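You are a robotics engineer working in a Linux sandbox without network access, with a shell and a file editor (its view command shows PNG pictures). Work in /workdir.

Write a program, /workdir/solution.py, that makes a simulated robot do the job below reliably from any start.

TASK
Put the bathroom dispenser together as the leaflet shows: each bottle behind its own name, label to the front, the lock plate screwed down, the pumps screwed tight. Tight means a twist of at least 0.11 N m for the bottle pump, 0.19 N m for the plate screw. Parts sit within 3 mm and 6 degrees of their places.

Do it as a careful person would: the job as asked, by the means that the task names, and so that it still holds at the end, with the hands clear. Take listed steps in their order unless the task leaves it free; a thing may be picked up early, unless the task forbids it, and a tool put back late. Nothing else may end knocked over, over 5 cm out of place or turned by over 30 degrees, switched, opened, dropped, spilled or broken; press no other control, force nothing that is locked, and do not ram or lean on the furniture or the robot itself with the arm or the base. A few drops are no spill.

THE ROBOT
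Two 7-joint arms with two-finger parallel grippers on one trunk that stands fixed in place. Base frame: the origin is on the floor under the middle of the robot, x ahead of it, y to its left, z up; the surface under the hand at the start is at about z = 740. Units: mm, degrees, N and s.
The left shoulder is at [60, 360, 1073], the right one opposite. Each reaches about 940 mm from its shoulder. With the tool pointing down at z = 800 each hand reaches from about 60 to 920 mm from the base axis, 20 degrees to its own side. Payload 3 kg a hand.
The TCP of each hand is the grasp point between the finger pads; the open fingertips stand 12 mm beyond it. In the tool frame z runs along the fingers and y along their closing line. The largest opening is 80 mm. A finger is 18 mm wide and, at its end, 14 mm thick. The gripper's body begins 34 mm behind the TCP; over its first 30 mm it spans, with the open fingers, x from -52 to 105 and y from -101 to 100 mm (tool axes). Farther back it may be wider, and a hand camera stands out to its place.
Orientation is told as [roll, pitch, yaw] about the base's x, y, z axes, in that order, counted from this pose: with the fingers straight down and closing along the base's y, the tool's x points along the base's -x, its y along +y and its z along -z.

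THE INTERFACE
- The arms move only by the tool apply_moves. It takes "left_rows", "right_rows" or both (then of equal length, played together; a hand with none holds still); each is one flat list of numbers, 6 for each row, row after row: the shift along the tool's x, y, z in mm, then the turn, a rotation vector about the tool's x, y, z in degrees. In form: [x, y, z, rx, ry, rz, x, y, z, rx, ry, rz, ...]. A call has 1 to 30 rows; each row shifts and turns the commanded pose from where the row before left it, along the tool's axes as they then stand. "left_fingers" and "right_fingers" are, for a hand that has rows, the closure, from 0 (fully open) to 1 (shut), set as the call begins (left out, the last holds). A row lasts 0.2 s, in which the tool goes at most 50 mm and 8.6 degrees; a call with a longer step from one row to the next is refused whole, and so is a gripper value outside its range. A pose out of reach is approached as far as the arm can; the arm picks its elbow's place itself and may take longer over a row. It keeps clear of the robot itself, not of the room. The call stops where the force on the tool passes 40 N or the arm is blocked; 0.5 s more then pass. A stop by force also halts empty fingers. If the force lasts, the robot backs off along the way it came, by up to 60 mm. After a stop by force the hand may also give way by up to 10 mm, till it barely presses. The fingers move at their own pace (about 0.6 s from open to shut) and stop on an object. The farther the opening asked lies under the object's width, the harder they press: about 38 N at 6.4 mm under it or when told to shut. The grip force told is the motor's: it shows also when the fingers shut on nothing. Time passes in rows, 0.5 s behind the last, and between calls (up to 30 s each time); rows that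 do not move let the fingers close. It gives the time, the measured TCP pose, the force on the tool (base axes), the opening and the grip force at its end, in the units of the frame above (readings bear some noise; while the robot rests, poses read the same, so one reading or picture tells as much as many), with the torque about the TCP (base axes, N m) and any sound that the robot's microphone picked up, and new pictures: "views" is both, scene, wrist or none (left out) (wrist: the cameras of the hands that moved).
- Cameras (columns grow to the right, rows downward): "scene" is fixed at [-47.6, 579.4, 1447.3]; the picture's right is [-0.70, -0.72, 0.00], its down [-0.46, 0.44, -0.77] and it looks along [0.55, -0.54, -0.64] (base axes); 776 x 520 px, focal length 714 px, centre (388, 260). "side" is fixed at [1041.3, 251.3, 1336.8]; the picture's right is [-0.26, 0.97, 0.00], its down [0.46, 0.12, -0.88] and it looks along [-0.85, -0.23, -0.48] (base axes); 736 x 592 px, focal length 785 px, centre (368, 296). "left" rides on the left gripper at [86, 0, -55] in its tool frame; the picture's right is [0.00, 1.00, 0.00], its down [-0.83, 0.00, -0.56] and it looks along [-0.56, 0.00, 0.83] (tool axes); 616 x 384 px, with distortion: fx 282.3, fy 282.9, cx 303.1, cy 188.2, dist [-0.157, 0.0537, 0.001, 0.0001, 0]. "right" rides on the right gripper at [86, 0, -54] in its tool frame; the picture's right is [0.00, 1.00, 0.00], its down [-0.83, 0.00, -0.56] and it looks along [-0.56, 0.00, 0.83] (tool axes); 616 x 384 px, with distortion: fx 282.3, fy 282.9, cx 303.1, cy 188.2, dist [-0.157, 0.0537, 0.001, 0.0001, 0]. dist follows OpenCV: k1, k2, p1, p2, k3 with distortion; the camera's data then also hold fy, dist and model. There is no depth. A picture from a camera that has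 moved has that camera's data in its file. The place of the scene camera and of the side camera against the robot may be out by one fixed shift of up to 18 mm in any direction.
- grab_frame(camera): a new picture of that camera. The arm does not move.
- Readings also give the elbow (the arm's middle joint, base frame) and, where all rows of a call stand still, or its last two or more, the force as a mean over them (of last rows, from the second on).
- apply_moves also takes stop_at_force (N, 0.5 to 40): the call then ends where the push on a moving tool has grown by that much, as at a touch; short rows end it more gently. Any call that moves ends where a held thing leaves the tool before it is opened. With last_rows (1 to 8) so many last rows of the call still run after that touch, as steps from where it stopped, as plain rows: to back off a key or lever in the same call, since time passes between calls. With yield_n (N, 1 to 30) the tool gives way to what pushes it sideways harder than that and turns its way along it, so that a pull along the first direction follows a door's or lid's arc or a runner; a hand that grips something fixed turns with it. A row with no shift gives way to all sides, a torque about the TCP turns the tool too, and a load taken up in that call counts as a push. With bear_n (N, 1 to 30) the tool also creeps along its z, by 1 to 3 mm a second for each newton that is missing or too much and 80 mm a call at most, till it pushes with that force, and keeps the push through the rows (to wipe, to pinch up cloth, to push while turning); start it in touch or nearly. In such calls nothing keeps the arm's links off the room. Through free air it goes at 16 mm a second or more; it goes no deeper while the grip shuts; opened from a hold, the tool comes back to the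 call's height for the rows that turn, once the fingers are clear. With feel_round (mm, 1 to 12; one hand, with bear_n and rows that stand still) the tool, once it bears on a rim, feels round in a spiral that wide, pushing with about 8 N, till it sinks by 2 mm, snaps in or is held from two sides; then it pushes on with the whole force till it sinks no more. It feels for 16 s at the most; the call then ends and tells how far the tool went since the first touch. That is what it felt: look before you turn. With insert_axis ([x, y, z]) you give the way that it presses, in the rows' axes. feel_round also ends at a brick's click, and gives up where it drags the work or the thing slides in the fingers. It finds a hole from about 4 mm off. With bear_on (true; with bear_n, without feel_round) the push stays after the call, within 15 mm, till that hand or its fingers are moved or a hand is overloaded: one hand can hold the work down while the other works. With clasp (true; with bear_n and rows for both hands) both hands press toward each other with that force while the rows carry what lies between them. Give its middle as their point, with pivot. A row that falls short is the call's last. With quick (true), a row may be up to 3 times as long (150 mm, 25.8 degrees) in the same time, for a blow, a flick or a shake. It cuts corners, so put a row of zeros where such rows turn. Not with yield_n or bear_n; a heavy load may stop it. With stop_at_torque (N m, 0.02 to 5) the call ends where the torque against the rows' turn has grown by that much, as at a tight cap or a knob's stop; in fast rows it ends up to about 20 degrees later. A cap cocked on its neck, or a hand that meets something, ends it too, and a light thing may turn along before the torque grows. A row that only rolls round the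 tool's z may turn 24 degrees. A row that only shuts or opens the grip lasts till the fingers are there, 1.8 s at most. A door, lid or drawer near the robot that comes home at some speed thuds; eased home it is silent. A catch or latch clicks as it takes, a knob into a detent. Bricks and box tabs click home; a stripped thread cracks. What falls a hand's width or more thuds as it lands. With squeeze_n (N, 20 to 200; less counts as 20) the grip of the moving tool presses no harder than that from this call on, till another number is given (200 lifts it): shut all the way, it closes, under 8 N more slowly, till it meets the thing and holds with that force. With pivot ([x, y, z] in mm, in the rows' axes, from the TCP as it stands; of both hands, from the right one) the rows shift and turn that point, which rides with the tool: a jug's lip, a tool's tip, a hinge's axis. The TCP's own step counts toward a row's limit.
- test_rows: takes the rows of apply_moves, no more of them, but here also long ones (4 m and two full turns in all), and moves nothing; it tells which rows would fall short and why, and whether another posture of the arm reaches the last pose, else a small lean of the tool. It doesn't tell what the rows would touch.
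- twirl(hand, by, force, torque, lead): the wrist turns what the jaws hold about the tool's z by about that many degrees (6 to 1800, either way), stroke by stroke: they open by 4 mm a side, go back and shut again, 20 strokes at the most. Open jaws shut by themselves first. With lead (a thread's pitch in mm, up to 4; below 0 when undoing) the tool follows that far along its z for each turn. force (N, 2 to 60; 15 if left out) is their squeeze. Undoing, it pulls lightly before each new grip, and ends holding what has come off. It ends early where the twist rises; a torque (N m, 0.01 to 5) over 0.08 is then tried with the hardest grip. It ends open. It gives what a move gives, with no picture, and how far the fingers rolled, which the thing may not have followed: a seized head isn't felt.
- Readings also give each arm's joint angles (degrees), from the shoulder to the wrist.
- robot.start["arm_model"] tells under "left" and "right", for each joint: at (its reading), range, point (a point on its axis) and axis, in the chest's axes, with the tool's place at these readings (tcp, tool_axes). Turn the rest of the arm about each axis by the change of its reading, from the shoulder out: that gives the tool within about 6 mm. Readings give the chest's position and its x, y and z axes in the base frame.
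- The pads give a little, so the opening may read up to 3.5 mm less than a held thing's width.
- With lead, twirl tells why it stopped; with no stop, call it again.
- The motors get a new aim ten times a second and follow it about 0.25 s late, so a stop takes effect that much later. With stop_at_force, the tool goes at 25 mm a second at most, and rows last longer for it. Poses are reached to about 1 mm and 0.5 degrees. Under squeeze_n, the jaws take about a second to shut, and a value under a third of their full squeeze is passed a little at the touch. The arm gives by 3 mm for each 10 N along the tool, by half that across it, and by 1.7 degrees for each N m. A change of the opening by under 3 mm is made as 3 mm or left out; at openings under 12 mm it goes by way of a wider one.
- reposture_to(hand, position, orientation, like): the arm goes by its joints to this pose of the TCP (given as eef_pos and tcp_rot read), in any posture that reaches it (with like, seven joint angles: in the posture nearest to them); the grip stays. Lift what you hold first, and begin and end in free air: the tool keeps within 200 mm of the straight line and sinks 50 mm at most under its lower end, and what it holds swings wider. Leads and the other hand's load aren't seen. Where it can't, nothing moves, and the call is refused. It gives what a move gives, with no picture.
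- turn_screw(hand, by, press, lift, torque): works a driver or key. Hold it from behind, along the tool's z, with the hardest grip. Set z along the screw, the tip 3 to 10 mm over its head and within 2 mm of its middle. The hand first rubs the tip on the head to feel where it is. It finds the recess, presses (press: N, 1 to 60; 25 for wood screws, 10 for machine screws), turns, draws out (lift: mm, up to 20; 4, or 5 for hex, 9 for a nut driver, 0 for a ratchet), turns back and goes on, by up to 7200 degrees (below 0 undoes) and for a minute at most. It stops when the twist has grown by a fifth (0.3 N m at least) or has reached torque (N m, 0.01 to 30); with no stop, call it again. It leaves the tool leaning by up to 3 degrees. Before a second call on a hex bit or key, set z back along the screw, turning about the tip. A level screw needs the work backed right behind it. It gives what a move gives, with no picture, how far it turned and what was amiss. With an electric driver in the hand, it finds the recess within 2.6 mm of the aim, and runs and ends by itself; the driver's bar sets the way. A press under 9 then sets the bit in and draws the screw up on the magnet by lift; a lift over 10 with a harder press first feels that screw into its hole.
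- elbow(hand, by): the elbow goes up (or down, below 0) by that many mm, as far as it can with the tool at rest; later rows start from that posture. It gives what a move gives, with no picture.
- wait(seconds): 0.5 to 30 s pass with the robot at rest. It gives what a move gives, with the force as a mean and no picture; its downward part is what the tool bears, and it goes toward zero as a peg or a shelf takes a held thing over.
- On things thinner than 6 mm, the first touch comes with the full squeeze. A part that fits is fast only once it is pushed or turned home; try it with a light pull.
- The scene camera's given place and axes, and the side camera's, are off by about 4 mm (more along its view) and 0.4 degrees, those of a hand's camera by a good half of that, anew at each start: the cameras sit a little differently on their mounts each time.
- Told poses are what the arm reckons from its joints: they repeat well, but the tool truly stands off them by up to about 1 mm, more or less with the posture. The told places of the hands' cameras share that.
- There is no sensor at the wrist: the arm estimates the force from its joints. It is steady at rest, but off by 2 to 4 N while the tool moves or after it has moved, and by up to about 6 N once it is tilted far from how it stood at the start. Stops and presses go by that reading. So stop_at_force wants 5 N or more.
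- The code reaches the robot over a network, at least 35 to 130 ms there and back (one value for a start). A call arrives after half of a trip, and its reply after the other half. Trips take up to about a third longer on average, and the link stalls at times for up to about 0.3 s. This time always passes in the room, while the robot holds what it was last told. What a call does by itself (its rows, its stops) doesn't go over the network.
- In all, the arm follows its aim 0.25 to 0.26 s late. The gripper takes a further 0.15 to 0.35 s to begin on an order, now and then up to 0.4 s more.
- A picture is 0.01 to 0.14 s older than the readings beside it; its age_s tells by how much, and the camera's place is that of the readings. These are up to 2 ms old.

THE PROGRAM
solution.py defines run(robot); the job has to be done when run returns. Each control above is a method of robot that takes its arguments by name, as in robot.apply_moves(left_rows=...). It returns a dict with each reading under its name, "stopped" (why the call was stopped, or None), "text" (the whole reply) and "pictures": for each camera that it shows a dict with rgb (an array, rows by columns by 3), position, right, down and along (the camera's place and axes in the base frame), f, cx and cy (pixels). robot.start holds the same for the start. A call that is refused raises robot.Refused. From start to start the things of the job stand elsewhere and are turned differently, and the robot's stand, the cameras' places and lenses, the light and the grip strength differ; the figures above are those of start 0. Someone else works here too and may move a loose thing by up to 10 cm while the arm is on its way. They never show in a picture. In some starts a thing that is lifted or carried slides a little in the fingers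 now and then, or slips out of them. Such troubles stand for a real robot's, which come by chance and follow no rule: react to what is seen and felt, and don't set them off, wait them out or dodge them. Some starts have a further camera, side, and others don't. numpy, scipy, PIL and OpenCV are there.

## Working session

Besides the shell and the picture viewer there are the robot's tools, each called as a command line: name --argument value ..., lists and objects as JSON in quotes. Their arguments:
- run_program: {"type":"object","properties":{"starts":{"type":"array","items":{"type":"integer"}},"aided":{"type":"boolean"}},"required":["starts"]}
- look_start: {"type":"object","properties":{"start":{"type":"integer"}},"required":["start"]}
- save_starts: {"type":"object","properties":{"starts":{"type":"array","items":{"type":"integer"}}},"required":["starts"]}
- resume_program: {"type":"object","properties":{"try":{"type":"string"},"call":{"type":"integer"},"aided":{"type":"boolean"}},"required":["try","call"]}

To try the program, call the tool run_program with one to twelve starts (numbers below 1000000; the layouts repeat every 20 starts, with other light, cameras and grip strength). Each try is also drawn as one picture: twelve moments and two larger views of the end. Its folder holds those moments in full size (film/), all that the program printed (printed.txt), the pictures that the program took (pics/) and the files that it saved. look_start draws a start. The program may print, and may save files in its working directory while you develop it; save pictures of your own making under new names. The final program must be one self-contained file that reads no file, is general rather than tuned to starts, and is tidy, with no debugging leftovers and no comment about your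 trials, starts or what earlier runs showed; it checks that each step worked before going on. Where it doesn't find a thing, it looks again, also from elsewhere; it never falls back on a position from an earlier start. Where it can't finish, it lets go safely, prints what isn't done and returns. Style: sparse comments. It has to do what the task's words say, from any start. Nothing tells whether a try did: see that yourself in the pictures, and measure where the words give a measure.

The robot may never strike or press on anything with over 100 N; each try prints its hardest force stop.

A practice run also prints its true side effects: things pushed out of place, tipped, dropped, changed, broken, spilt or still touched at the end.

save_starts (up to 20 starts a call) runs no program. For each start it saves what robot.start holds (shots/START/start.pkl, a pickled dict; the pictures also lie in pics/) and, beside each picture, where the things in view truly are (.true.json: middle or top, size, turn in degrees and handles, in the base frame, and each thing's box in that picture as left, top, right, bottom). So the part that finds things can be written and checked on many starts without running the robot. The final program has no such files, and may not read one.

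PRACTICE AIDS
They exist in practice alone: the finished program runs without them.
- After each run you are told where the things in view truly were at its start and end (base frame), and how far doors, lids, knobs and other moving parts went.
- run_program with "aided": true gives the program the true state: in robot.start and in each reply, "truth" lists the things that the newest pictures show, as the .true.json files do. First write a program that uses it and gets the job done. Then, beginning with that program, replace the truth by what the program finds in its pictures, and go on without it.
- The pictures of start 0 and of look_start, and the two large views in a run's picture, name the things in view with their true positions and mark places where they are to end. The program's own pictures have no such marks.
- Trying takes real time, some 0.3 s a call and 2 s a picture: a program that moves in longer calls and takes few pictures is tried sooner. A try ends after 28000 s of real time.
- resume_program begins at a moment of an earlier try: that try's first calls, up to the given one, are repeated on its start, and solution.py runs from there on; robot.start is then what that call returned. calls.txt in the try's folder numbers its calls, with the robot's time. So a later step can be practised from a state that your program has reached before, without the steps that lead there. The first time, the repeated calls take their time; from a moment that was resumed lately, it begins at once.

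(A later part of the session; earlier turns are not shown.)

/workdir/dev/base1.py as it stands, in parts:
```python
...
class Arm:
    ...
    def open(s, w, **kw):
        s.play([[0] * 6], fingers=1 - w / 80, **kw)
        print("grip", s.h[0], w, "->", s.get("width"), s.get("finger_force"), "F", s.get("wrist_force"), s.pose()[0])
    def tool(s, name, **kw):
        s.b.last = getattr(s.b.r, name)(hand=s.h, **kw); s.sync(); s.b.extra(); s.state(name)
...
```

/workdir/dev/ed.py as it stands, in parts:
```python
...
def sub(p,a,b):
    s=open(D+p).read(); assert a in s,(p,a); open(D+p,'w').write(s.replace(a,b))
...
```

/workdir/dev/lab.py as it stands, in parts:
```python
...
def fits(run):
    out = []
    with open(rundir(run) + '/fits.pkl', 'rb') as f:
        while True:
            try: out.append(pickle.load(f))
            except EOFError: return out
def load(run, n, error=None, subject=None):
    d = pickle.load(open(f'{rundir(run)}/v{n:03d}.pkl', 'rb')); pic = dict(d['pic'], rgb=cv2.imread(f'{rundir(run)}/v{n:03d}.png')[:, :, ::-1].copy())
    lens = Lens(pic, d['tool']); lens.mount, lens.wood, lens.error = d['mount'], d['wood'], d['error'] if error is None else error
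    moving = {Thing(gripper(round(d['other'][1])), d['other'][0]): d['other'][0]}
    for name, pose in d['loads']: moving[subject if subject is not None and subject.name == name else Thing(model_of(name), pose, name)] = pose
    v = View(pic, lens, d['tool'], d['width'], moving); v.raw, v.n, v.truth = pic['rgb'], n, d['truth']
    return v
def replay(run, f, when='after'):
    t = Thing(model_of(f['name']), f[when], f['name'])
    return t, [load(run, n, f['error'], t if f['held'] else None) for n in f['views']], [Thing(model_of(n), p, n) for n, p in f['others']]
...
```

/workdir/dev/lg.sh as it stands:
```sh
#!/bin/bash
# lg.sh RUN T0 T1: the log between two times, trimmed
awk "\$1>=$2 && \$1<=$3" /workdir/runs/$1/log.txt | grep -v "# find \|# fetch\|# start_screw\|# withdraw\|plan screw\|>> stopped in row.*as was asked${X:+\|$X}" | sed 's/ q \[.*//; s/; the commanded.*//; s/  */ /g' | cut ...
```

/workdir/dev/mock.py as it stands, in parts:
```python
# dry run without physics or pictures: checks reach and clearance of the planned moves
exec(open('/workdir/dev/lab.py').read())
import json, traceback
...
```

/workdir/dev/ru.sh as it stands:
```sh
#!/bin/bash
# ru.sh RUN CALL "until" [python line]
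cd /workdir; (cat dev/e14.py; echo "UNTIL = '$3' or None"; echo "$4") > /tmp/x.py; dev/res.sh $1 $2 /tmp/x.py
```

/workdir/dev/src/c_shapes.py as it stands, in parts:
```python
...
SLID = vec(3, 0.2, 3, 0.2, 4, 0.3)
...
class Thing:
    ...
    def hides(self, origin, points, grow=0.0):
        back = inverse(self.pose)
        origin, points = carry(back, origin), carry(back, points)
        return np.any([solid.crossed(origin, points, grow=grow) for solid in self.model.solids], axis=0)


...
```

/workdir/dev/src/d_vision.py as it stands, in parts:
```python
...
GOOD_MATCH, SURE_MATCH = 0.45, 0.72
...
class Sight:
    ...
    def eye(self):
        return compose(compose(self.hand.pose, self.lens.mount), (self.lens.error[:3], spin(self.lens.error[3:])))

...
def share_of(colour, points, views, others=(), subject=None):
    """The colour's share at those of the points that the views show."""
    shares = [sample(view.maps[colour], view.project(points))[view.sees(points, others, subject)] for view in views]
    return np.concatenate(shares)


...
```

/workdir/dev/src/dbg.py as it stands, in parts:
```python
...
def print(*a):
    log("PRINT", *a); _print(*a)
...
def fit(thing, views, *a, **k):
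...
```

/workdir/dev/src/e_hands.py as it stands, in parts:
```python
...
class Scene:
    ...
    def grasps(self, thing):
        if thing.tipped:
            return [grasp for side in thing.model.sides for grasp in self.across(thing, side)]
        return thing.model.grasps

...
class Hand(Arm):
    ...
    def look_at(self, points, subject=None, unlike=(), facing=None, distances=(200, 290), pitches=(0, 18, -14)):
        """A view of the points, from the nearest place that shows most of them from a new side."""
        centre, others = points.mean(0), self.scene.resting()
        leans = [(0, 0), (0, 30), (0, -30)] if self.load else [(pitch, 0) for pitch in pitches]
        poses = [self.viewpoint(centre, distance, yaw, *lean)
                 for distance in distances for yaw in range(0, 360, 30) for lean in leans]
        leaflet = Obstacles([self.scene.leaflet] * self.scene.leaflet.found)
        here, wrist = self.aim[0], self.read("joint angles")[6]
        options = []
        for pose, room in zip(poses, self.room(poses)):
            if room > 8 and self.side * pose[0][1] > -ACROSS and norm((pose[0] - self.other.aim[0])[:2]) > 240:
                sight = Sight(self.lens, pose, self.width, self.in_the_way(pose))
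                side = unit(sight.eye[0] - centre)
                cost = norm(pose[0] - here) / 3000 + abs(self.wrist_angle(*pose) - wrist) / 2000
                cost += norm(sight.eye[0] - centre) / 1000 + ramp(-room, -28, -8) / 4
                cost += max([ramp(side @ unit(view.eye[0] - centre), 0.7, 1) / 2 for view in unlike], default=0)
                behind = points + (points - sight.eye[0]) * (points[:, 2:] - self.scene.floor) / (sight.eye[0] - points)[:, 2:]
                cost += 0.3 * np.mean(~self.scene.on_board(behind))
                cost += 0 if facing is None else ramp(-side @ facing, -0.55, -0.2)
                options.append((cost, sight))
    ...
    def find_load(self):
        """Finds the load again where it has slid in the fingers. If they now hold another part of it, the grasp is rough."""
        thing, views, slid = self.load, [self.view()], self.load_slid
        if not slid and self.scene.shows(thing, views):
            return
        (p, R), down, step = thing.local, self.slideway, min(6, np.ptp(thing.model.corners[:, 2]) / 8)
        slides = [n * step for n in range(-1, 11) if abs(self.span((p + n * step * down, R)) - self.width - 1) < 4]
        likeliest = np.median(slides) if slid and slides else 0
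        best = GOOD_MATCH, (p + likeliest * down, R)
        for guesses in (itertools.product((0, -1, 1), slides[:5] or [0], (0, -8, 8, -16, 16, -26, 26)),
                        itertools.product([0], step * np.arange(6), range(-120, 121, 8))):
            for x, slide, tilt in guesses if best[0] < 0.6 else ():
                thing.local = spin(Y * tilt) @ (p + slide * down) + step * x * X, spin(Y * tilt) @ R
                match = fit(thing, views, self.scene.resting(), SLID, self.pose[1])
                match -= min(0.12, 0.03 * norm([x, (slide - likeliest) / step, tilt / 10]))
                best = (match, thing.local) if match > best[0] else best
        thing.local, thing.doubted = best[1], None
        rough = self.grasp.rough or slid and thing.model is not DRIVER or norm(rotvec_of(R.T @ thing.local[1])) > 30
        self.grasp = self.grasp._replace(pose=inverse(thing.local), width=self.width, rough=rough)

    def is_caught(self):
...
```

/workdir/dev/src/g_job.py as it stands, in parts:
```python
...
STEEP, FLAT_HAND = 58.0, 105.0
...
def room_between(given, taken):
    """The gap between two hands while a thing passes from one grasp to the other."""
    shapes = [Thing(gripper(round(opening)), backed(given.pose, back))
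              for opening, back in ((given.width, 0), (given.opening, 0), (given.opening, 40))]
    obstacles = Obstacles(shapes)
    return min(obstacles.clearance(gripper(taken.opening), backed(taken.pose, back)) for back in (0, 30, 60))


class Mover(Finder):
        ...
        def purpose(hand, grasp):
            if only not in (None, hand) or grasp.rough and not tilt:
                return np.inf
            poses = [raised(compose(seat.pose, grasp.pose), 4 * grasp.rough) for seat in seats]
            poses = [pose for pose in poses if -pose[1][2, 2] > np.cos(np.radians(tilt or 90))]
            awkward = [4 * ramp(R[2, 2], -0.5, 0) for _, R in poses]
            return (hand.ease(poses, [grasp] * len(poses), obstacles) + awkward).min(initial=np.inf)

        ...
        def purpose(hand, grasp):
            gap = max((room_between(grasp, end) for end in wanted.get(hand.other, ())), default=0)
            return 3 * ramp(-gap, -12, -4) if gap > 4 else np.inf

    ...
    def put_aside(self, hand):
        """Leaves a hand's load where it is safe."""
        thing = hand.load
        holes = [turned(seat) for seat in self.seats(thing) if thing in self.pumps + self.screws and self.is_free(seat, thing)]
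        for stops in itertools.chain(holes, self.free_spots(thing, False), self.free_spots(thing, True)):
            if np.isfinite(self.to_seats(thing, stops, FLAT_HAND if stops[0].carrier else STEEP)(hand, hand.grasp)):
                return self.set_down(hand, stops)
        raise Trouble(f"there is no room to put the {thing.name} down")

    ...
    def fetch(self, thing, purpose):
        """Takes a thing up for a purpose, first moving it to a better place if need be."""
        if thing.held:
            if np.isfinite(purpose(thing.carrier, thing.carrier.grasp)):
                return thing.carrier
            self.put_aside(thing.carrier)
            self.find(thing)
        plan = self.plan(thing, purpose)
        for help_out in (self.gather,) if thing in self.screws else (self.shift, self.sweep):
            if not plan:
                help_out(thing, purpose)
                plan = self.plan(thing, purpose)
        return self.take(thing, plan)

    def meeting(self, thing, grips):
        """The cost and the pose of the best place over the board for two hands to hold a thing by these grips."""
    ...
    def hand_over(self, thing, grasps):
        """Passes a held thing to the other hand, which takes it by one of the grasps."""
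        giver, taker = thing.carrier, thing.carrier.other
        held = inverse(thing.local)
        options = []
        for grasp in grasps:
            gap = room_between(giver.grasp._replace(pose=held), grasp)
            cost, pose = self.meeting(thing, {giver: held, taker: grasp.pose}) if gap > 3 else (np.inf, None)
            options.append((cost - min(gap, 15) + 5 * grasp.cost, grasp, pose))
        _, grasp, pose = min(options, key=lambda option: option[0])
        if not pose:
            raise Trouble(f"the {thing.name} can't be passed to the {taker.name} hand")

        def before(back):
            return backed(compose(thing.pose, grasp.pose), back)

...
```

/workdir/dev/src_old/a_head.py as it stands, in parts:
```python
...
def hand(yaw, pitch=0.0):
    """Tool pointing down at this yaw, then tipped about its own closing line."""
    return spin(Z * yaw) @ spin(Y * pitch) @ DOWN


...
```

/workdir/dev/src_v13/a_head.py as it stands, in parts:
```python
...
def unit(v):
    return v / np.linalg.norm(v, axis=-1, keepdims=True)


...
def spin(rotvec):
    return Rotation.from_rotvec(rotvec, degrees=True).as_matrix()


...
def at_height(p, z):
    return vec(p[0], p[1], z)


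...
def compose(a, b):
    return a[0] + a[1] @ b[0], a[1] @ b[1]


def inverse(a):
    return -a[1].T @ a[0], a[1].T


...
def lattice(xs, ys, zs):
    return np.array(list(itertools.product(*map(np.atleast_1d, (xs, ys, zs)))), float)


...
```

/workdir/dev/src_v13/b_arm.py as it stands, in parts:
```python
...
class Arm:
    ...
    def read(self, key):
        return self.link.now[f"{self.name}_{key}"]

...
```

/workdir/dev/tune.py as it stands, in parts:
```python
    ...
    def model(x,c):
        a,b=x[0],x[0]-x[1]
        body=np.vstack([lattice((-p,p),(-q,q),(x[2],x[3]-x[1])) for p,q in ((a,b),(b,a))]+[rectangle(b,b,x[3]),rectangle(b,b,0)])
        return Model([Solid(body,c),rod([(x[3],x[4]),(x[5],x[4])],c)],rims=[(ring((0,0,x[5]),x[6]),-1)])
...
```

```bash
cd /workdir; cat dev/src/c_shapes.py
```

```text
# ---------------------------------------------------------------- shapes

class Solid:
    """A convex piece of a thing. Its tone tells whether it is lighter (1) or darker (-1) than what is round it."""

    def __init__(self, corners, colour=None, tone=0, outlined=True):
        self.corners, self.colour, self.tone, self.outlined = np.array(corners, float), colour, tone, outlined
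        planes = np.unique(ConvexHull(self.corners).equations.round(4), axis=0)
        self.normals, self.offsets = planes[:, :3], planes[:, 3]

    def distance(self, points):
        return (points @ self.normals.T + self.offsets).max(-1)

    def crossed(self, origin, points, far=1.0, grow=0.0):
        """Whether the rays from the origin to the points (times `far`) pass through it."""
        height = self.normals @ origin + self.offsets - grow
        slope = (points - origin) @ self.normals.T
        t = -height / np.where(np.abs(slope) < 1e-9, 1e-9, slope)
        enter, leave = np.where(slope < -1e-9, t, -np.inf).max(1), np.where(slope > -1e-9, t, np.inf).min(1)
        return np.maximum(enter, 0) < np.minimum(leave, far)

    def surface(self, spacing):
        low, high = self.corners.min(0), self.corners.max(0)
        points = lattice(*[np.linspace(a, b, int((b - a) / spacing) + 2) for a, b in zip(low, high)])
        points = points[np.abs(self.distance(points)) < 0.6 * spacing]
        heights = points @ self.normals.T + self.offsets
        points = points - heights.max(1)[:, None] * self.normals[heights.argmax(1)]
        return np.vstack([self.corners, points[self.distance(points) < 0.5]])


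def block(xs, ys, zs, *look, **options):
    return Solid(lattice(xs, ys, zs), *look, **options)


def rod(profile, *look, at=(0, 0), **options):
    """A solid of revolution along z from (z, radius) pairs."""
    return Solid(np.vstack([ring((*at, z), r) for z, r in profile]), *look, **options)


# How a thing can rest: its tilt, the height of its origin, the yaws that look different.
Stance = namedtuple("Stance", "tilt height yaws")
# The tool's pose in the thing's frame, the opening on the way there, the width then held. A rough grasp only serves to
# shift a thing. Where the shutting fingers drag the thing into line, `start` is the tool's pose before that.
Grasp = namedtuple("Grasp", "pose opening width cost rough start", defaults=[0.0, False, None])
# Grasps across a fallen thing, at a station on its axis and drawn back from it. A lean above zero is toward its top.
Side = namedtuple("Side", "station opening width leans back", defaults=[(0,), 0.0])
# How far a thing may be off its expected pose: three shifts, three turns.
FLAT = vec(20, 20, 0, 0, 0, 20)
ROUND = vec(20, 20, 0, 0, 0, 0)
ASKEW = vec(20, 20, 8, 8, 8, 20)
FIRM = vec(0.7, 0.2, 0.3, 0.1, 0.3, 0.3)
SLID = vec(3, 0.2, 3, 0.2, 4, 0.3)
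IN_OTHER_HAND = vec(4, 3, 4, 0.5, 4, 0.5)


class Model:
    """Solids, rims (closed lines with the tone inside them) and spots (colour, weight, points).

    `details` are rims that only show from nearby. `doubles` are poses, in its own frame, in which it looks much the same.
    `makeshifts` are grasps that only serve to move it to a better place.
    """

    def __init__(self, solids, rims=(), spots=(), stances=(), grasps=(), sides=(), squeeze=40, spacing=6.0,
                 standing=FLAT, in_hand=(SLID,), rolls=(0,), doubles=(), details=(), makeshifts=()):
        self.solids, self.rims, self.details, self.spots, self.stances = solids, rims, details, spots, stances
        self.grasps, self.makeshifts, self.sides, self.squeeze, self.spacing = grasps, makeshifts, sides, squeeze, spacing
        self.standing, self.in_hand, self.rolls, self.doubles = standing, in_hand, rolls, doubles
        self.corners = np.vstack([solid.corners for solid in solids])
        self.middle = (self.corners.min(0) + self.corners.max(0)) / 2

    @cached_property
    def tumbles(self):
        """The stances in which it can come down on other things, or beside the board."""
        tilt, _, yaws = self.stances[-1]
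        along = np.eye(3)[np.ptp(self.corners @ tilt.T, axis=0).argmax()]
        stances = []
        for pitch, roll in itertools.product((0, 9, -9, 19, -19, 30, -30, 42, -42, 56, -56, 75, -75), self.rolls):
            R = spin(np.cross(along, Z) * pitch) @ spin(along * roll) @ tilt
            lowest = -(self.corners @ R[2]).min() - BOARD_THICKNESS
            heights = np.arange(lowest, 165 - self.middle @ R[2], 10 + 4 * bool(pitch))
            stances += [Stance(R, height, range(yaws.start, yaws.stop, max(yaws.step, 5))) for height in heights]
        return stances

    @cached_property
    def cloud(self):
        return np.vstack([solid.surface(self.spacing) for solid in self.solids])


class Thing:
    """A model at a pose. The pose is kept in the frame of the hand or thing that carries it, if any."""

    def __init__(self, model, pose, name="", found=True, carrier=None):
        self.model, self.local, self.name, self.found, self.carrier = model, pose, name, found, carrier
        self.match, self.support, self.doubted, self.phantoms = 0.0, 0.0, None, []

    @property
    def pose(self):
        return compose(self.carrier.pose, self.local) if self.carrier else self.local

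    @pose.setter
    def pose(self, pose):
        self.local = compose(inverse(self.carrier.pose), pose) if self.carrier else pose

    def pass_to(self, carrier):
        pose, self.carrier = self.pose, carrier
        self.pose = pose

    @property
    def held(self):
        return isinstance(self.carrier, Arm)

    @property
    def crosswise(self):
        return self.held and self.carrier.grasp.rough

    def rides_on(self, other):
        return isinstance(self.carrier, Thing) and (self.carrier is other or self.carrier.rides_on(other))

    @property
    def p(self):
        return self.pose[0]

    @property
    def R(self):
        return self.pose[1]

    @property
    def yaw(self):
        return heading(self.R[:, 0])

    @property
    def roll(self):
        """The way down, or the way that the fingers on it point, as an angle about its own axis."""
        roll = heading(self.local[1][2] if self.held else -self.R[2])
        return roll - wrap(roll, 90) * (self.model in BOTTLES.values())

    @property
    def lies(self):
        return abs(self.R[2, 2]) < 0.7

    @property
    def fallen(self):
        """Whether it has to be stood up before it can be used."""
        return self.crosswise if self.held else bool(self.R[2, 2] < 0.9)

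    @property
    def tipped(self):
        """Whether it rests on its side, and is to be gripped across."""
        return bool(self.fallen and self.model.sides)

    @property
    def middle(self):
        return carry(self.pose, self.model.middle)

    @property
    def corners(self):
        return carry(self.pose, self.model.corners)

    @property
    def marks(self):
        """A few points all over it."""
        cloud = self.model.cloud
        return carry(self.pose, cloud[np.linspace(0, len(cloud) - 1, 40).astype(int)])

    @property
    def suspect(self):
        """Whether it is at a place where a closer look has missed it before."""
        return any(norm(self.middle - phantom) < 8 for phantom in self.phantoms)

    @property
    def doubles(self):
        poses = [] if self.carrier else [compose(self.pose, double) for double in self.model.doubles]
        return [pose for pose in poses if self.lies or pose[1][2, 2] > 0]

    def at(self, *local):
        return carry(self.pose, vec(*local))

    def seat(self, *local, yaw=0.0):
        """A place on it, which moves with it."""
        return Thing(None, upright(local, yaw), carrier=self)

    def contains(self, points, depth):
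        local = carry(inverse(self.pose), points)
        return any(solid.distance(local).min() < -depth for solid in self.model.solids)

    def hides(self, origin, points, grow=0.0):
        back = inverse(self.pose)
        origin, points = carry(back, origin), carry(back, points)
        return np.any([solid.crossed(origin, points, grow=grow) for solid in self.model.solids], axis=0)


def rectangle(half_x, half_y, z):
    return vec((1, 1, 0), (-1, 1, 0), (-1, -1, 0), (1, -1, 0)) * (half_x, half_y, 0) + Z * z


def border(half_x, half_y, z, n=(5, 12)):
    return np.vstack([lattice(np.linspace(-half_x, half_x, n[0]), (-half_y, half_y), z),
                      lattice((-half_x, half_x), np.linspace(-half_y, half_y, n[1]), z)])


def from_above(points, yaws, opening, width):
    """Grasps in the order of their points and yaws, the earlier ones preferred."""
    return [Grasp((vec(*p), pointing(yaw)), opening, width, i + 0.3 * (j // 2))
            for i, p in enumerate(points) for j, yaw in enumerate(yaws)]


FINGERTIP = 12.0
FINGER_ENDS = lattice((-9.5, 9.5), (-25, 25), FINGERTIP)
PALM = Solid(np.vstack([lattice((-19, 19), (-102, 102), (-110, -39)), lattice((-18, 18), (-97, 97), -34),
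                        ring((0, 0, -97), 32, 8)]))
HAND_BODY = [block((-53, -19), (-16, 16), (-81, -45)), block((75, 108), (-13, 13), (-83, -47)),
             Solid(np.vstack([lattice(20, (-8, 8), (-102, -86)), lattice(80, (-8, 8), (-78, -62))])),
             rod([(-300, 62), (-150, 62), (-108, 46)]), block((-31, 31), (-95, 95), (-155, -104))]


@lru_cache(None)
def gripper(opening, whole=True):
    solids, inner = [], opening / 2
    for side in (1, -1):
        solids.append(block((-9.5, 9.5), (side * inner, side * (inner + 14.5)), (-8, FINGERTIP)))
        solids.append(Solid(np.vstack([lattice((-10, 10), (side * inner, side * (inner + 15)), -4),
                                       lattice((-11, 11), (side * (inner + 6), side * (inner + 29)), -34)])))
    return Model(solids + [PALM] + HAND_BODY * whole, spacing=10.0)


STEEL, SHINY = 2, 3
LEVEL = np.eye(3)
TABLE_HEIGHT, BOARD_THICKNESS = 740.0, 10.0
BOARD_HALF = vec(140, 340)
STANDS = ((-70, -205), (-30, -295), (60, -225))
STAND_HEIGHT = 110.0
SCREW_HOLES = ((-100, 85), (-100, 145))
BLOCK_HEIGHT = 16.0
REST_HEIGHT = 12.0
POCKETS = (70.0, 0.0, -70.0)
POCKET_FLOOR, POCKET_RIM = 12.0, 38.0
POSTS = (122.0, -122.0)
POST_HEIGHT = 122.0
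PLATE_THICKNESS = 5.0
BOTTLE_HEIGHT = 134.0
LENGTHWISE = [upright((0, y, 0)) for y in range(-98, 99, 14) if y]

FIXTURES = Model(
    [rod([(0, 12), (STAND_HEIGHT, 12)], "grey", at=at) for at in STANDS]
    + [block((-112, -88), (73, 157), (0, BLOCK_HEIGHT), "wood")]
    + [block((-45, 5), (y - 5, y + 5), (0, REST_HEIGHT), "wood", outlined=False) for y in (-90, 90)], spacing=4.0)

BOARD = Model(
    FIXTURES.solids + [block((-140, 140), (-340, 340), (-BOARD_THICKNESS, 0), "board")],
    spots=[("wood", 1.0, border(132, 332, 0)), ("wood", -1.0, border(152, 352, 0))],
    stances=[Stance(LEVEL, 0, range(-32, 33, 4))])

LEAFLET = Model(
    [Solid(np.vstack([lattice((152, 360), (-222, 222), -10), lattice((280, 290), (-222, 222), 260)]))],
    spots=[("plain", weight, vec(*[(161 + 0.47 * z, side * y, z) for side in (1, -1) for y in ys for z in (0, 15, 30)]))
           for weight, ys in ((1.0, range(165, 210, 10)), (-1.0, range(215, 260, 10)))], spacing=14.0)

HOLDER = Model(
    [block((-42, 42), (-136.3, 136.3), (4, 10.5), "dark", -1)]
    + [block((-30, 30), (y - 30, y + 30), (10.5, POCKET_RIM), "dark", -1, outlined=False) for y in POCKETS]
    + [rod([(10.5, 8), (POST_HEIGHT, 8)], "grey", at=(0, y), outlined=False) for y in POSTS],
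    rims=[(ring((0, y, POST_HEIGHT), 8.2), 1) for y in POSTS],
    spots=[("dark", 1.0, border(36, 130, 11)), ("dark", -1.0, border(50, 144, 4))],
    stances=[Stance(LEVEL, 0, range(-90, 90, 3))], doubles=LENGTHWISE)
POST_TOP = Model([rod([(-2, 8), (0, 8)], outlined=False)], rims=[(ring((0, 0, 0), 8.2), 1), (ring((0, 0, 0), 2.7, 12), -1)])
NAME_TAG = lattice(-30, np.arange(-22, 23, 2), (16, 19, 22, 25))

PLATE = Model(
    [block((-22, 22), (-134, 134), (0, PLATE_THICKNESS), "light", outlined=False)],
    rims=[(rectangle(22, 134, PLATE_THICKNESS), SHINY)]
    + [(ring((0, y, PLATE_THICKNESS), 13), -1) for y in POCKETS]
    + [(ring((0, y, PLATE_THICKNESS), 2.75, 12), -1) for y in POSTS],
    spots=[("light", 0.9, border(18, 130, 6)), ("grey", 0.1, border(18, 130, 6)), ("light", -0.6, border(28, 140, 6)),
           ("light", -0.4, np.vstack([ring((0, y, 6), 7, 4) for y in POCKETS]))],
    stances=[Stance(LEVEL, height, range(-90, 90, 3)) for height in (REST_HEIGHT, 0)],
    grasps=from_above([(0, 0, 10), (0, 0, 12.7)], (90, -90), 60, 44),
    makeshifts=[Grasp((vec(0, y, z), spin(X * lean) @ pointing(yaw)), 56, 44, abs(y) / 50 + abs(lean) / 20, True)
                for y in range(-126, 127, 9) for z, lean in ((8, 0), (12.7, 0), (8, 35), (8, -35)) for yaw in (90, -90)]
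    + [Grasp((vec(-19 * np.sign(roll), y, 2.5), spin(Y * -roll) @ pointing(yaw)), 24, 5, 2 + abs(y) / 50, True)
       for y in (35, -35, 105, -105) for roll in (90, -90) for yaw in (90, -90)],
    in_hand=(FIRM, SLID), rolls=(0, 25, -25, 55, -55, 90), doubles=LENGTHWISE)
HOLE = Model([rod([(-1, 5), (0, 5)], outlined=False)], rims=[(ring((0, 0, 0), 2.9, 16), -1)])


SIDES = (0, 90, 180, 270)


def bottle_model(colour):
    walls = [lattice((-a, a), (-b, b), (2.5, 107)) for a, b in ((24.8, 23), (23, 24.8))]
    body = np.vstack(walls + [rectangle(23, 23, z) for z in (0, 109)])
    return Model(
        [Solid(body, colour), rod([(109, 12.3), (BOTTLE_HEIGHT, 12.3)], colour)],
        rims=[(ring((0, 0, BOTTLE_HEIGHT), 8.9), -1)],
        spots=[(colour, 0.6, border(20, 20, 102, (3, 3))), (colour, 0.4, border(20, 20, 24, (3, 3))),
               (colour, -0.4, border(32, 32, 102, (4, 4))), (colour, -0.4, border(32, 32, 24, (4, 4)))],
        stances=[Stance(LEVEL, 0, range(0, 90, 6)), Stance(spin(Y * 90), 25, range(0, 360, 6))],
        grasps=from_above([(0, 0, 104)], (90, -90, 0, 180), 66, 50)
        + [Grasp((Z * z, pointing(yaw, lean)), 66, 50, 1 + abs(lean) / 15)
           for yaw in SIDES for z, lean in ((104, 15), (104, -15), (101, 30), (101, -30))]
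        + [Grasp((Z * 124, pointing(yaw, lean)), 44, 24.6, 1 + abs(lean) / 15, True)
           for yaw in range(0, 360, 45) for lean in (0, 20, -20)],
        rolls=(0, 30, -30), doubles=[(Z * 109, spin(X * 180))],
        sides=[Side(95, 66, 50, (45, 35, 55), 10), Side(60, 66, 50, (0, 25, -25), 14), Side(25, 66, 50, (0, -25), 14)])


BOTTLES = {name: bottle_model(colour)
           for name, colour in (("shampoo", "orange"), ("shower gel", "green"), ("lotion", "light"))}
MOUTH = Model([rod([(-2, 12.3), (0, 12.3)], outlined=False)], rims=[(ring((0, 0, 0), 8.9), -1)])
LABEL = lattice(-25, np.arange(-17, 18), np.arange(43, 86)).reshape(35, 43, 3)

# A pump's origin is where its collar is gripped, and its nozzle points along -x.
PUMP_STANDING, PUMP_LOOSE, PUMP_TIGHT = 3.0, 9.5, 3.0
PUMP_TUBE = 108.0
PUMP_PITCH, PUMP_TURNS = 3.0, 2
NOZZLE = Model([block((-29.5, -10), (-3.5, 3.5), (21, 28))])
PUMP = Model(
    [rod([(17, 10.5), (27.7, 10.5), (29, 9)], "dark", -1), rod([(3, 5), (17, 5)], "grey", outlined=False),
     rod([(-16, 16.5), (2, 16.5), (3, 15.3)], "dark", -1), rod([(-36, 7.25), (-16, 7.25)], "light", 1),
     rod([(-PUMP_TUBE, 2.75), (-36, 2.75)], "light", 1), block((-29.5, 0), (-3.5, 3.5), (21, 28), "dark", -1)],
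    spots=[("dark", 0.4, lattice((-12, 0, 12), 0, (-12, -2))), ("grey", 0.3, lattice((-6, 6), 0, (20, 26))),
           ("dark", 0.2, lattice((-19, -22, -25, -28), 0, 24.5)), ("grey", 0.6, lattice(0, 0, np.arange(-104, -20, 8))),
           ("grey", -0.4, lattice((-9, 9), 0, np.arange(-104, -40, 16))), ("dark", -0.5, lattice((-24, 24), 0, (-12, -2)))],
    stances=[Stance(spin(Y * 90) @ spin(Z * roll), 16.5, range(0, 360, 3)) for roll in (115, -115)],
    grasps=from_above([(0, 0, 0)], (0, 180, 20, 200, -20, 160), 50, 33)
    + [Grasp((0 * Z, spin(Y * lean) @ pointing(yaw)), 50, 33, lean / 8) for lean in (15, 25) for yaw in (0, 180)],
    sides=[Side(-5, 50, 33, (45, 35, 55, 0), 3)],
    squeeze=30, spacing=4.0, standing=ROUND, in_hand=(FIRM, SLID), rolls=(0, 115, 230))

# A screw's origin is the top of its head.
SCREW_LENGTH, SCREW_HEAD, SCREW_LOOSE = 16.0, 4.0, 8.7
SCREW_PITCH = 0.8
SCREW = Model(
    [rod([(-SCREW_HEAD, 4.5), (-0.6, 4.5), (0, 4)], "steel"),
     rod([(-SCREW_LENGTH, 1.6), (1 - SCREW_LENGTH, 2.3), (-SCREW_HEAD, 2.3)], "steel", STEEL)],
    rims=[(ring((0, 0, 0), 4.3), STEEL)], details=HOLE.rims * 2,
    spots=[("steel", 0.5, lattice(0, (-3, 0, 3), -2)), ("steel", 0.5, lattice(0, 0, (-6, -10, -14))),
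           ("wood", 1.0, lattice(0, (-7, 7), (-10, -14))),
           ("wood", 1.0, vec((0, 0, 6), (0, 9, -2), (0, -9, -2), (0, 0, -22)))],
    stances=[Stance(tilt, level + height, yaws) for level in (0, BLOCK_HEIGHT)
             for tilt, height, yaws in ((LEVEL, SCREW_LENGTH, (0, 90)), (spin(Y * 78), 5.2, range(0, 360, 12)))],
    grasps=from_above([(0, 0, 8.7)], [yaw + half for yaw in range(0, 180, 30) for half in (0, 180)], 20, 9),
    sides=[Side(3.5, 20, 9, back=7)], squeeze=30, spacing=2.0, standing=ROUND, in_hand=())

# The driver's origin is the end of its handle, which is a little flatter along x.
DRIVER_TIP = vec(0, 0, 204)
DRIVER = Model(
    [Solid(rod(profile).corners * (0.94, 1, 1), *look) for profile, *look in (
        ([(0, 9), (4, 14.3), (11, 16.5), (17.5, 16.7)], "yellow"), ([(17.5, 16.7), (48, 16.5), (78, 13)], "dark", -1),
        ([(78, 13), (96, 13.5), (102, 10.5), (105.5, 7.5)], "yellow"))]
    + [rod([(105.5, 2.7), (197.5, 2.7), (DRIVER_TIP[2], 0.3)], "grey")],
    spots=[("yellow", 0.4, lattice(0, (-8, 0, 8), (6, 13))), ("yellow", 0.4, lattice(0, (-6, 0, 6), (86, 98))),
           ("dark", 0.4, lattice(0, (-8, 8), (32, 50, 68))), ("grey", 0.3, lattice(0, 0, np.arange(115, 200, 12))),
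           ("dark", -0.3, lattice(0, (-24, 24), (32, 50, 68)))],
    stances=[Stance(spin(Y * 92.8), 16.8, range(0, 360, 3))],
    grasps=[Grasp((Z * 26, spin(Z * roll)), 56, 31.8) for roll in (90, 270)],
    sides=[Side(92, 50, 27, (0, 20, -20), 1)], squeeze=60, spacing=4.0)
```

```bash
cd /workdir; cat > /tmp/t1.py <<'E'
exec(open('/workdir/dev/lab.py').read())
for n in (32,37,42):
  F=[f for f in fits('057_start94') if n in f['views']]
  t,vs,o=replay('057_start94',F[0]); v=vs[0]; tool=v.hand.pose
  p,R=compose(inverse(tool),fits('057_start94')[[i for i,f in enumerate(fits('057_start94')) if 31 in f['views']][0]]['before']) if 0 else inverse(t.model.grasps[0].pose)
  down=unit(-tool[1][2]*(1,0,1)+0.01*Z)
  ground=at_height(tool[0],750)+lattice(range(-300,301,15),range(-300,301,15),0)
  out=[]
  for slide in 6*np.arange(6):
    for tilt in range(-120,121,8):
      t.pose=compose(tool,(spin(Y*tilt)@(p+slide*down),spin(Y*tilt)@R))
      m=fit(t,vs,o,SLID,tool[1])
      w=share_of('wood',ground[t.hides(v.eye[0],ground)],vs,(),t)
      out.append((m,w.sum()/(len(w)+1),len(w),t.support,slide,tilt,compose(inverse(tool),t.pose)[0]))
  print(n)
  for e in sorted(out,key=lambda e:-e[0])[:12]: print('%.2f wood %.2f n %d sup %.0f slide %d tilt %d'%e[:6],e[6])
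E
python /tmp/t1.py
```

```text
32
0.75 wood 0.16 n 65 sup 104 slide 0 tilt -64 [-99.78  -0.02  36.8 ]
0.68 wood 0.27 n 841 sup 57 slide 18 tilt 88 [119.94   0.27  -1.2 ]
0.63 wood 0.26 n 663 sup 58 slide 0 tilt 80 [101.01  -0.    17.81]
0.62 wood 0.25 n 791 sup 52 slide 24 tilt 88 [125.43  -0.09   4.77]
0.61 wood 0.26 n 666 sup 56 slide 6 tilt 80 [102.22   0.1   17.75]
0.59 wood 0.25 n 789 sup 54 slide 30 tilt 88 [129.11  -0.11   8.05]
0.59 wood 0.13 n 57 sup 106 slide 0 tilt -72 [-101.42    0.02   27.27]
0.59 wood 0.24 n 469 sup 89 slide 24 tilt 56 [101.37  -0.03  76.03]
0.57 wood 0.25 n 784 sup 47 slide 0 tilt 88 [103.52  -0.14   5.71]
0.56 wood 0.26 n 800 sup 55 slide 12 tilt 88 [116.05   0.07   3.13]
0.55 wood 0.24 n 501 sup 68 slide 30 tilt 64 [119.32   0.02  56.36]
0.55 wood 0.26 n 692 sup 62 slide 12 tilt 80 [117.46   0.06  15.56]
37
1.00 wood 0.03 n 215 sup 122 slide 0 tilt -112 [-99.34  -0.02 -32.21]
0.98 wood 0.03 n 215 sup 118 slide 0 tilt -104 [-100.     -0.01  -30.47]
0.98 wood 0.03 n 215 sup 118 slide 6 tilt -104 [-100.01   -0.02  -30.54]
0.95 wood 0.02 n 213 sup 114 slide 6 tilt -112 [-98.68   0.   -35.54]
0.74 wood 0.03 n 216 sup 90 slide 0 tilt -96 [-102.73   -0.01  -23.2 ]
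0.72 wood 0.02 n 208 sup 85 slide 6 tilt -120 [-94.26  -0.   -48.97]
0.63 wood 0.02 n 225 sup 85 slide 0 tilt -88 [-100.29    0.04    0.29]
0.63 wood 0.44 n 552 sup 54 slide 0 tilt 80 [100.68   0.08  18.19]
0.61 wood 0.43 n 623 sup 45 slide 6 tilt 88 [107.35   0.     4.03]
0.60 wood 0.02 n 209 sup 70 slide 0 tilt -120 [-92.12  -0.02 -52.04]
0.60 wood 0.03 n 230 sup 88 slide 0 tilt -80 [-97.41   0.03  12.32]
0.58 wood 0.47 n 511 sup 55 slide 12 tilt 80 [114.02   0.09  20.67]
42
0.99 wood 0.04 n 215 sup 119 slide 0 tilt -104 [-100.23   -0.    -30.51]
0.99 wood 0.04 n 215 sup 118 slide 6 tilt -104 [-100.27   -0.    -30.61]
0.95 wood 0.03 n 214 sup 115 slide 0 tilt -112 [-98.88  -0.01 -34.86]
0.90 wood 0.03 n 214 sup 107 slide 6 tilt -112 [-98.8   -0.01 -35.78]
0.77 wood 0.04 n 215 sup 93 slide 0 tilt -96 [-102.2    -0.    -25.23]
0.72 wood 0.03 n 206 sup 84 slide 6 tilt -120 [-94.58  -0.01 -48.88]
0.65 wood 0.03 n 207 sup 74 slide 0 tilt -120 [-92.63  -0.   -52.34]
0.58 wood 0.04 n 212 sup 72 slide 6 tilt -96 [-106.69   -0.01  -17.85]
0.54 wood 0.35 n 605 sup 42 slide 6 tilt 88 [107.08   0.11   3.83]
0.54 wood 0.35 n 550 sup 49 slide 0 tilt 80 [102.08   0.13  19.21]
0.54 wood 0.06 n 226 sup 75 slide 0 tilt -88 [-98.04  -0.01   0.95]
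0.53 wood 0.04 n 198 sup 76 slide 12 tilt -88 [-99.88   0.04   1.21]
```

```bash
cd /workdir; cat > /tmp/e.py <<'E'
exec(open('/workdir/dev/ed.py').read())
sub('e_hands.py','''        best = GOOD_MATCH, (p + likeliest * down, R)
''','''        best = 0, 0, (p + likeliest * down, R)
''')
sub('e_hands.py','''guesses if best[0] < 0.6 else ():''','''guesses if best[1] < 0.6 else ():''')
sub('e_hands.py','''                best = (match, thing.local) if match > best[0] else best
        thing.local, thing.doubted = best[1], None
''','''                if match > GOOD_MATCH and match + thing.support / 300 > best[0]:
                    best = match + thing.support / 300, match, thing.local
        thing.local, thing.doubted = best[2], None
''')
sub('e_hands.py','''        self.grasp = self.grasp._replace(pose=inverse(thing.local), width=self.width, rough=rough)
''','''        self.grasp = self.hold._replace(width=self.width, rough=rough)
''')
sub('e_hands.py','''    @property
    def load_slid(self):''','''    @property
    def hold(self):
        """The grasp as it is now."""
        return self.grasp._replace(pose=inverse(self.load.local))

    @property
    def load_slid(self):''')
sub('g_job.py','''else STEEP)(hand, hand.grasp)):''','''else STEEP)(hand, hand.hold)):''')
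sub('g_job.py','''purpose(thing.carrier, thing.carrier.grasp)''','''purpose(thing.carrier, thing.carrier.hold)''')
sub('g_job.py','''        held = inverse(thing.local)
        options = []
        for grasp in grasps:
            gap = room_between(giver.grasp._replace(pose=held), grasp)
            cost, pose = self.meeting(thing, {giver: held, taker: grasp.pose}) if gap > 3 else (np.inf, None)''','''        options = []
        for grasp in grasps:
            gap = room_between(giver.hold, grasp)
            cost, pose = self.meeting(thing, {giver: giver.hold.pose, taker: grasp.pose}) if gap > 3 else (np.inf, None)''')
E
cat dev/ed.py; python /tmp/e.py; dev/ru.sh 056_start94 87 "seat the shampoo"
```

```text
D='/workdir/dev/src/'
def sub(p,a,b):
    s=open(D+p).read(); assert a in s,(p,a); open(D+p,'w').write(s.replace(a,b))
def between(p,a,b,new):
    s=open(D+p).read(); i=s.index(a); j=s.index(b,i+1) if b else len(s); open(D+p,'w').write(s[:i]+new+s[j:])
2874 solution.py
```

resume_program --try "056_start94" --call 87 --aided true

```text
start 94: the program ran to its end; ended at 1922 s after 616 calls; force stops 0; side effects: none; picture: runs/058_start94/film.png
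truly, at the start (base frame, mm): shampoo dispenser bottle middle [403.0, 150.0, 817.0], turned -90.0 degrees; shower gel dispenser bottle middle [548.0, 140.0, 817.0], turned -90.0 degrees; lotion dispenser bottle middle [458.0, 43.0, 817.0], turned 147.0 degrees; lock plate middle [458.0, -150.0, 764.0], turned -90.0 degrees; bottle pump middle [401.0, -355.0, 823.0], turned -90.0 degrees; bottle pump middle [441.0, -445.0, 823.0], turned -90.0 degrees; bottle pump middle [531.0, -375.0, 823.0], turned -90.0 degrees; plate screw middle [378.0, -5.0, 762.0], turned -90.0 degrees; plate screw middle [378.0, -65.0, 762.0], turned -90.0 degrees; cross screwdriver middle [378.0, -210.0, 765.0], turned -90.0 degrees; dispenser holder middle [563.0, -150.0, 811.0], turned -90.0 degrees; dispenser job board middle [478.0, -150.0, 800.0], turned -90.0 degrees; dispenser leaflet middle [737.0, -143.0, 873.0], turned -90.0 degrees
truly, at the end (base frame, mm): shampoo dispenser bottle middle [403.0, 150.0, 817.0], turned -90.0 degrees; shower gel dispenser bottle middle [548.0, 140.0, 817.0], turned -90.0 degrees; lotion dispenser bottle middle [622.0, 34.0, 775.0], turned 180.0 degrees; lock plate middle [458.0, -150.0, 764.0], turned -90.0 degrees; bottle pump middle [401.0, -355.0, 823.0], turned -90.0 degrees; bottle pump middle [441.0, -445.0, 823.0], turned -90.0 degrees; bottle pump middle [531.0, -375.0, 823.0], turned -90.0 degrees; plate screw middle [378.0, -5.0, 762.0], turned -90.0 degrees; plate screw middle [378.0, -65.0, 762.0], turned -90.0 degrees
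Could not seat the lotion bottle: the lotion bottle is not where it was.
Could not seat the lotion bottle: the lotion bottle was not found.
Could not seat the lotion bottle: the lotion bottle was not found.
Could not seat the lotion bottle: the lotion bottle was not found.
Could not seat the lotion bottle: the lotion bottle was not found.
Could not seat the lotion bottle: the lotion bottle was not found.
Could not seat the lotion bottle: the lotion bottle was not found.
Could not seat the lotion bottle: the lotion bottle was not found.
Could not seat the lotion bottle: the lotion bottle was not found.
Could not seat the lotion bottle: the lotion bottle was not found.
Could not seat the lotion bottle: the lotion bottle was not found.
Could not seat the lotion bottle: the lotion bottle was not found.
Could not seat the lotion bottle: the lotion bottle was not found.
Could not seat the lotion bottle: the lotion bottle was not found.
Not done: seat the lotion bottle 1
```

```bash
cd /workdir; W=170 X="settle" dev/lg.sh 058_start94 230 400 | head -70
```

```text
 231 view 31 right [ 565.5 -254.2 916.8] [-0.1, -0.2, 90.5]
 231 fit lotion bot m0.06 v31 [ 566.2 -256. 811.9] yaw 0.7 tilt 0.8 d [ 0.1 -1.9 -3.4] 0.4 HELD | err 0.7 -38.2 -37.1 tyaw 1 tilt 82
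 231 PRINT Could not seat the lotion bottle: the lotion bottle is not where it was.
 238 is_caught -> False r [ 565.5 -254.2 916.8] [-0.1, -0.2, 90.5] F [1.0, 0.3, 0.5] Tz -0.06 w 49.9
 240 # find_load call 103
 241 view 32 right [ 565.6 -254.6 1048.6] [-0.1, -0.2, 90.5]
 241 fit lotion bot m0.13 v32 [ 566.3 -251.6 943.7] yaw 0.7 tilt 1.7 d [ 0.1 2.9 -3.3] 1.9 HELD | err 2.0 -36.5 -37.3 tyaw 1 tilt 82
 241 fit lotion bot m0.37 v32 [ 566. -227.8 959.9] yaw 0.7 tilt 17.5 d [0. 0.4 3.1] 1.8 HELD | err 1.9 -31.0 -24.2 tyaw 1 tilt 82
 241 fit lotion bot m0.39 v32 [ 566. -229.5 959.8] yaw 0.6 tilt 18.2 d [-0. 4.7 3.1] 2.5 HELD | err 1.8 -33.4 -24.5 tyaw 1 tilt 82
 241 fit lotion bot m0.53 v32 [ 565.2 -153.4 1021.5] yaw -89.8 tilt 74.6 d [-0. 4.6 4.2] 2.9 HELD | err 1.5 -1.0 -8.7 tyaw 1 tilt 82
 241 fit lotion bot m0.67 v32 [ 566.8 -355.7 1033.8] yaw 91.0 tilt 82.0 d [-0.1 -1.1 2.9] 1.8 HELD | err 1.6 -72.3 -4.9 tyaw 1 tilt 82
 241 fit lotion bot m0.70 v32 [ 567.2 -380.8 1022.7] yaw 90.7 tilt 77.7 d [ 0. 3.3 -3. ] 2.6 HELD | err 2.3 -98.4 -11.1 tyaw 1 tilt 82
 254 view 33 left [ 592.3 -169.8 931.5] [-0.3, 18.0, 30.0]
 254 fit holder m0.86 v33 [ 562.5 -183.9 748.6] yaw 0.4 tilt 0.0 d [-1.2 -0.2 0. ] 0.2 | err 0.5 1.1 0.6 tyaw 0 tilt 0
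 254 ===== seat the lotion bottle call 107
 254 # seat_bottle lotion bottle call 107
 256 view 34 left [ 590.9 -169.8 930.6] [-0.3, 18.0, 30.0]
 256 fit holder m0.86 v34 [ 562.4 -183.9 748.6] yaw 0.4 tilt 0.0 d [-0.1 -0. 0. ] 0.0 | err 0.4 1.1 0.6 tyaw 0 tilt 0
 262 view 35 left [437.8 170.6 943.1] [-0.3, 18.1, 30.0]
 262 fit shampoo bo m0.88 v35 [402.7 150.3 748.6] yaw -0.1 tilt 0.0 d [-1.1 -1.3 0. ] 0.1 | err -0.3 0.3 -1.4 tyaw 0 tilt 0
 264 view 36 left [582. 160.4 943. ] [0.1, 17.9, 30.1]
 264 fit shower gel m0.85 v36 [547.5 140.2 748.6] yaw -0.1 tilt 0.0 d [-1. -1.7 0. ] 0.3 | err -0.5 0.2 -1.4 tyaw 0 tilt 0
 264 # stand_up lotion bottle call 113
 264 # put_aside right call 113
 264 # set_down right call 113
 274 sink -> False r [587.6 33.1 778.4] [-0.3, 11.6, -0.1] F [-0.7, 0.8, 5.8] Tz -0.15 w 49.9
 276 sink -> True r [587.8 33.1 774.7] [-0.2, 11.7, -0.1] F [1.2, 1.1, 2.2] Tz -0.01 w 49.9
 276 lower -> 1.7 r [587.8 33.1 774.7] [-0.2, 11.7, -0.1] F [1.2, 1.1, 2.2] Tz -0.01 w 49.9
 282 view 37 right [555.2 34.1 962.7] [-0.3, 18.0, -0.2]
 287 view 38 right [593.2 -7.7 948.6] [0.3, -13.9, 149.9]
 291 view 39 right [483.9 -36.1 948.4] [-0.2, -14.1, 59.9]
 291 # spot lotion bottle call 126
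 291 fit lotion bot m0.21 v37,38,39 [626.6 14.4 748.6] yaw 66.1 tilt 0.0 d [-0.4 -0.7 0. ] 6.1 | err 4.6 -19.6 40.6 tyaw -90 tilt 81
 291 fit lotion bot m0.23 v37,38,39 [653.5 -29.3 773.6] yaw 132.5 tilt 90.0 d [-2.5 4.7 0. ] 0.5 | err -13.7 -13.9 -1.4 tyaw -90 tilt 81
 291 fit lotion bot m0.25 v37,38,39 [613.4 33.6 748.6] yaw -1.8 tilt 0.0 d [-0.3 0.7 0. ] 7.8 | err -8.6 -0.4 40.6 tyaw -90 tilt 81
 291 fit lotion bot m0.38 v37,38,39 [340.4 52.9 916.9] yaw 169.2 tilt 99.2 d [ 2. -9.8 -3. ] 5.3 | err -346.6 31.3 131.2 tyaw -90 tilt 81
 291 fit lotion bot m0.83 v37,38,39 [317.2 47.5 910.7] yaw 168.7 tilt 105.0 d [-10. 3.4 -9.2] 9.4 | err -368.2 26.2 118.3 tyaw -90 tilt 81
 308 view 40 left [509.5 72.4 964.1] [0.1, 17.7, 0.0]
 314 view 41 left [560.3 72.3 949.4] [-0.1, -14.0, -179.8]
 317 view 42 left [519.7 142.6 949.6] [0.1, -13.7, -120.2]
 317 # spot lotion bottle call 134
 317 fit lotion bot m0.29 v40,41,42 [600.2 31.2 748.6] yaw 24.2 tilt 0.0 d [ 0.3 -1.5 0. ] 0.2 | err -21.8 -2.8 40.6 tyaw -90 tilt 81
 317 fit lotion bot m0.58 v40,41,42 [268.6 192.7 873.9] yaw 139.2 tilt 97.8 d [ 1.2 -6.6 -3.9] 23.1 | err -403.7 202.1 89.8 tyaw -90 tilt 81
 317 fit lotion bot m0.60 v40,41,42 [271.4 5.3 893.8] yaw -148.0 tilt 103.4 d [-7.1 -8.1 1.9] 8.5 | err -405.8 -63.2 103.2 tyaw -90 tilt 81
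 337 view 43 right [ 512.3 -148.2 962.2] [0.1, 0.2, -180.0]
 343 view 44 right [ 447.5 -146.1 962.3] [-0.3, -0.1, -0.4]
 346 view 45 right [ 478.8 -227.2 948.4] [-0.1, -14.0, 90.1]
 346 # spot lotion bottle call 141
 346 fit lotion bot m0.24 v43,44,45 [ 562.5 -116. 760.6] yaw 1.8 tilt 0.0 d [ 0.6 -2.1 0. ] 1.5 | err -59.5 -150.0 52.6 tyaw -90 tilt 81
 346 fit lotion bot m0.30 v43,44,45 [634.2 -47.4 773.6] yaw 106.6 tilt 90.0 d [-1.6 -0.8 0. ] 1.4 | err -6.9 -17.2 -1.4 tyaw -90 tilt 81
 346 fit lotion bot m0.41 v43,44,45 [645.6 -41.4 773.6] yaw 112.5 tilt 90.0 d [ 1. -1.4 0. ] 1.5 | err -2.0 -13.5 -1.4 tyaw -90 tilt 81
 346 fit lotion bot m0.60 v43,44,45 [ 316. -241.5 887. ] yaw -169.4 tilt 99.5 d [22.5 2.3 12.4] 14.9 | err -370.9 -287.6 101.0 tyaw -90 tilt 81
 346 fit lotion bot m0.63 v43,44,45 [ 317.1 -241.1 887.9] yaw -169.3 tilt 99.8 d [ 8.7 -1. -0.7] 15.0 | err -369.7 -287.3 101.5 tyaw -90 tilt 81
 346 fit lotion bot m0.70 v43,44,45 [ 299.6 -226.8 887.6] yaw -112.8 tilt 106.5 d [-8.8 9.6 -7.3] 41.1 | err -347.3 -320.0 93.6 tyaw -90 tilt 81
 346 fit lotion bot m0.80 v43,44,45 [ 266.9 -240.3 876.5] yaw -134.3 tilt 122.2 d [-8.1 7.2 4.2] 20.5 | err -394.7 -314.9 65.8 tyaw -90 tilt 81
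 359 view 46 right [ 510. -366.4 962.5] [0.1, 18.0, 0.0]
 365 view 47 right [ 591. -367.9 988.1] [-0.1, -14.0, 179.7]
 368 view 48 right [ 478.5 -446.7 948.9] [-0.1, -13.9, 89.9]
 368 # spot lotion bottle call 147
 368 fit lotion bot m0.08 v46,47,48 [ 563.6 -256.8 760.6] yaw 5.5 tilt 0.0 d [ 0.8 -2.9 0. ] 5.1 | err -58.4 -290.8 52.6 tyaw -90 tilt 81
 368 fit lotion bot m0.11 v46,47,48 [ 254.5 -476.1 748.6] yaw 31.1 tilt 0.0 d [-6.4 -1.9 0. ] 28.9 | err -367.5 -510.1 40.6 tyaw -90 tilt 81
 368 fit lotion bot m0.28 v46,47,48 [ 266.4 -493. 773.6] yaw -167.7 tilt 90.0 d [-1.3 -3.1 0. ] 0.3 | err -421.1 -541.2 -1.4 tyaw -90 tilt 81
 368 fit lotion bot m0.32 v46,47,48 [ 266.3 -495.1 773.6] yaw -169.8 tilt 90.0 d [5.4 5.9 0. ] 4.2 | err -421.6 -540.9 -1.4 tyaw -90 tilt 81
 368 fit lotion bot m0.51 v46,47,48 [ 304.2 -489.4 826.7] yaw 163.3 tilt 57.5 d [14.3 0.5 1.7] 22.2 | err -371.9 -507.2 87.7 tyaw -90 tilt 81
 368 fit lotion bot m0.57 v46,47,48 [ 263.5 -238.1 913.6] yaw 162.2 tilt 101.0 d [3.3 2.5 7.8] 3.9 | err -421.1 -252.0 125.8 tyaw -90 tilt 81
 368 PRINT Could not seat the lotion bottle: the lotion bottle was not found.
 389 view 49 right [ 530.2 -170.3 930.2] [0.2, 18.0, 149.8]
 389 fit holder m0.77 v49 [ 562.9 -187.2 748.6] yaw 0.0 tilt 0.0 d [ 0.5 -3.3 0. ] 0.4 | err 0.9 -2.2 0.6 tyaw 0 tilt 0
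 389 ===== seat the lotion bottle call 158
 389 # seat_bottle lotion bottle call 158
```

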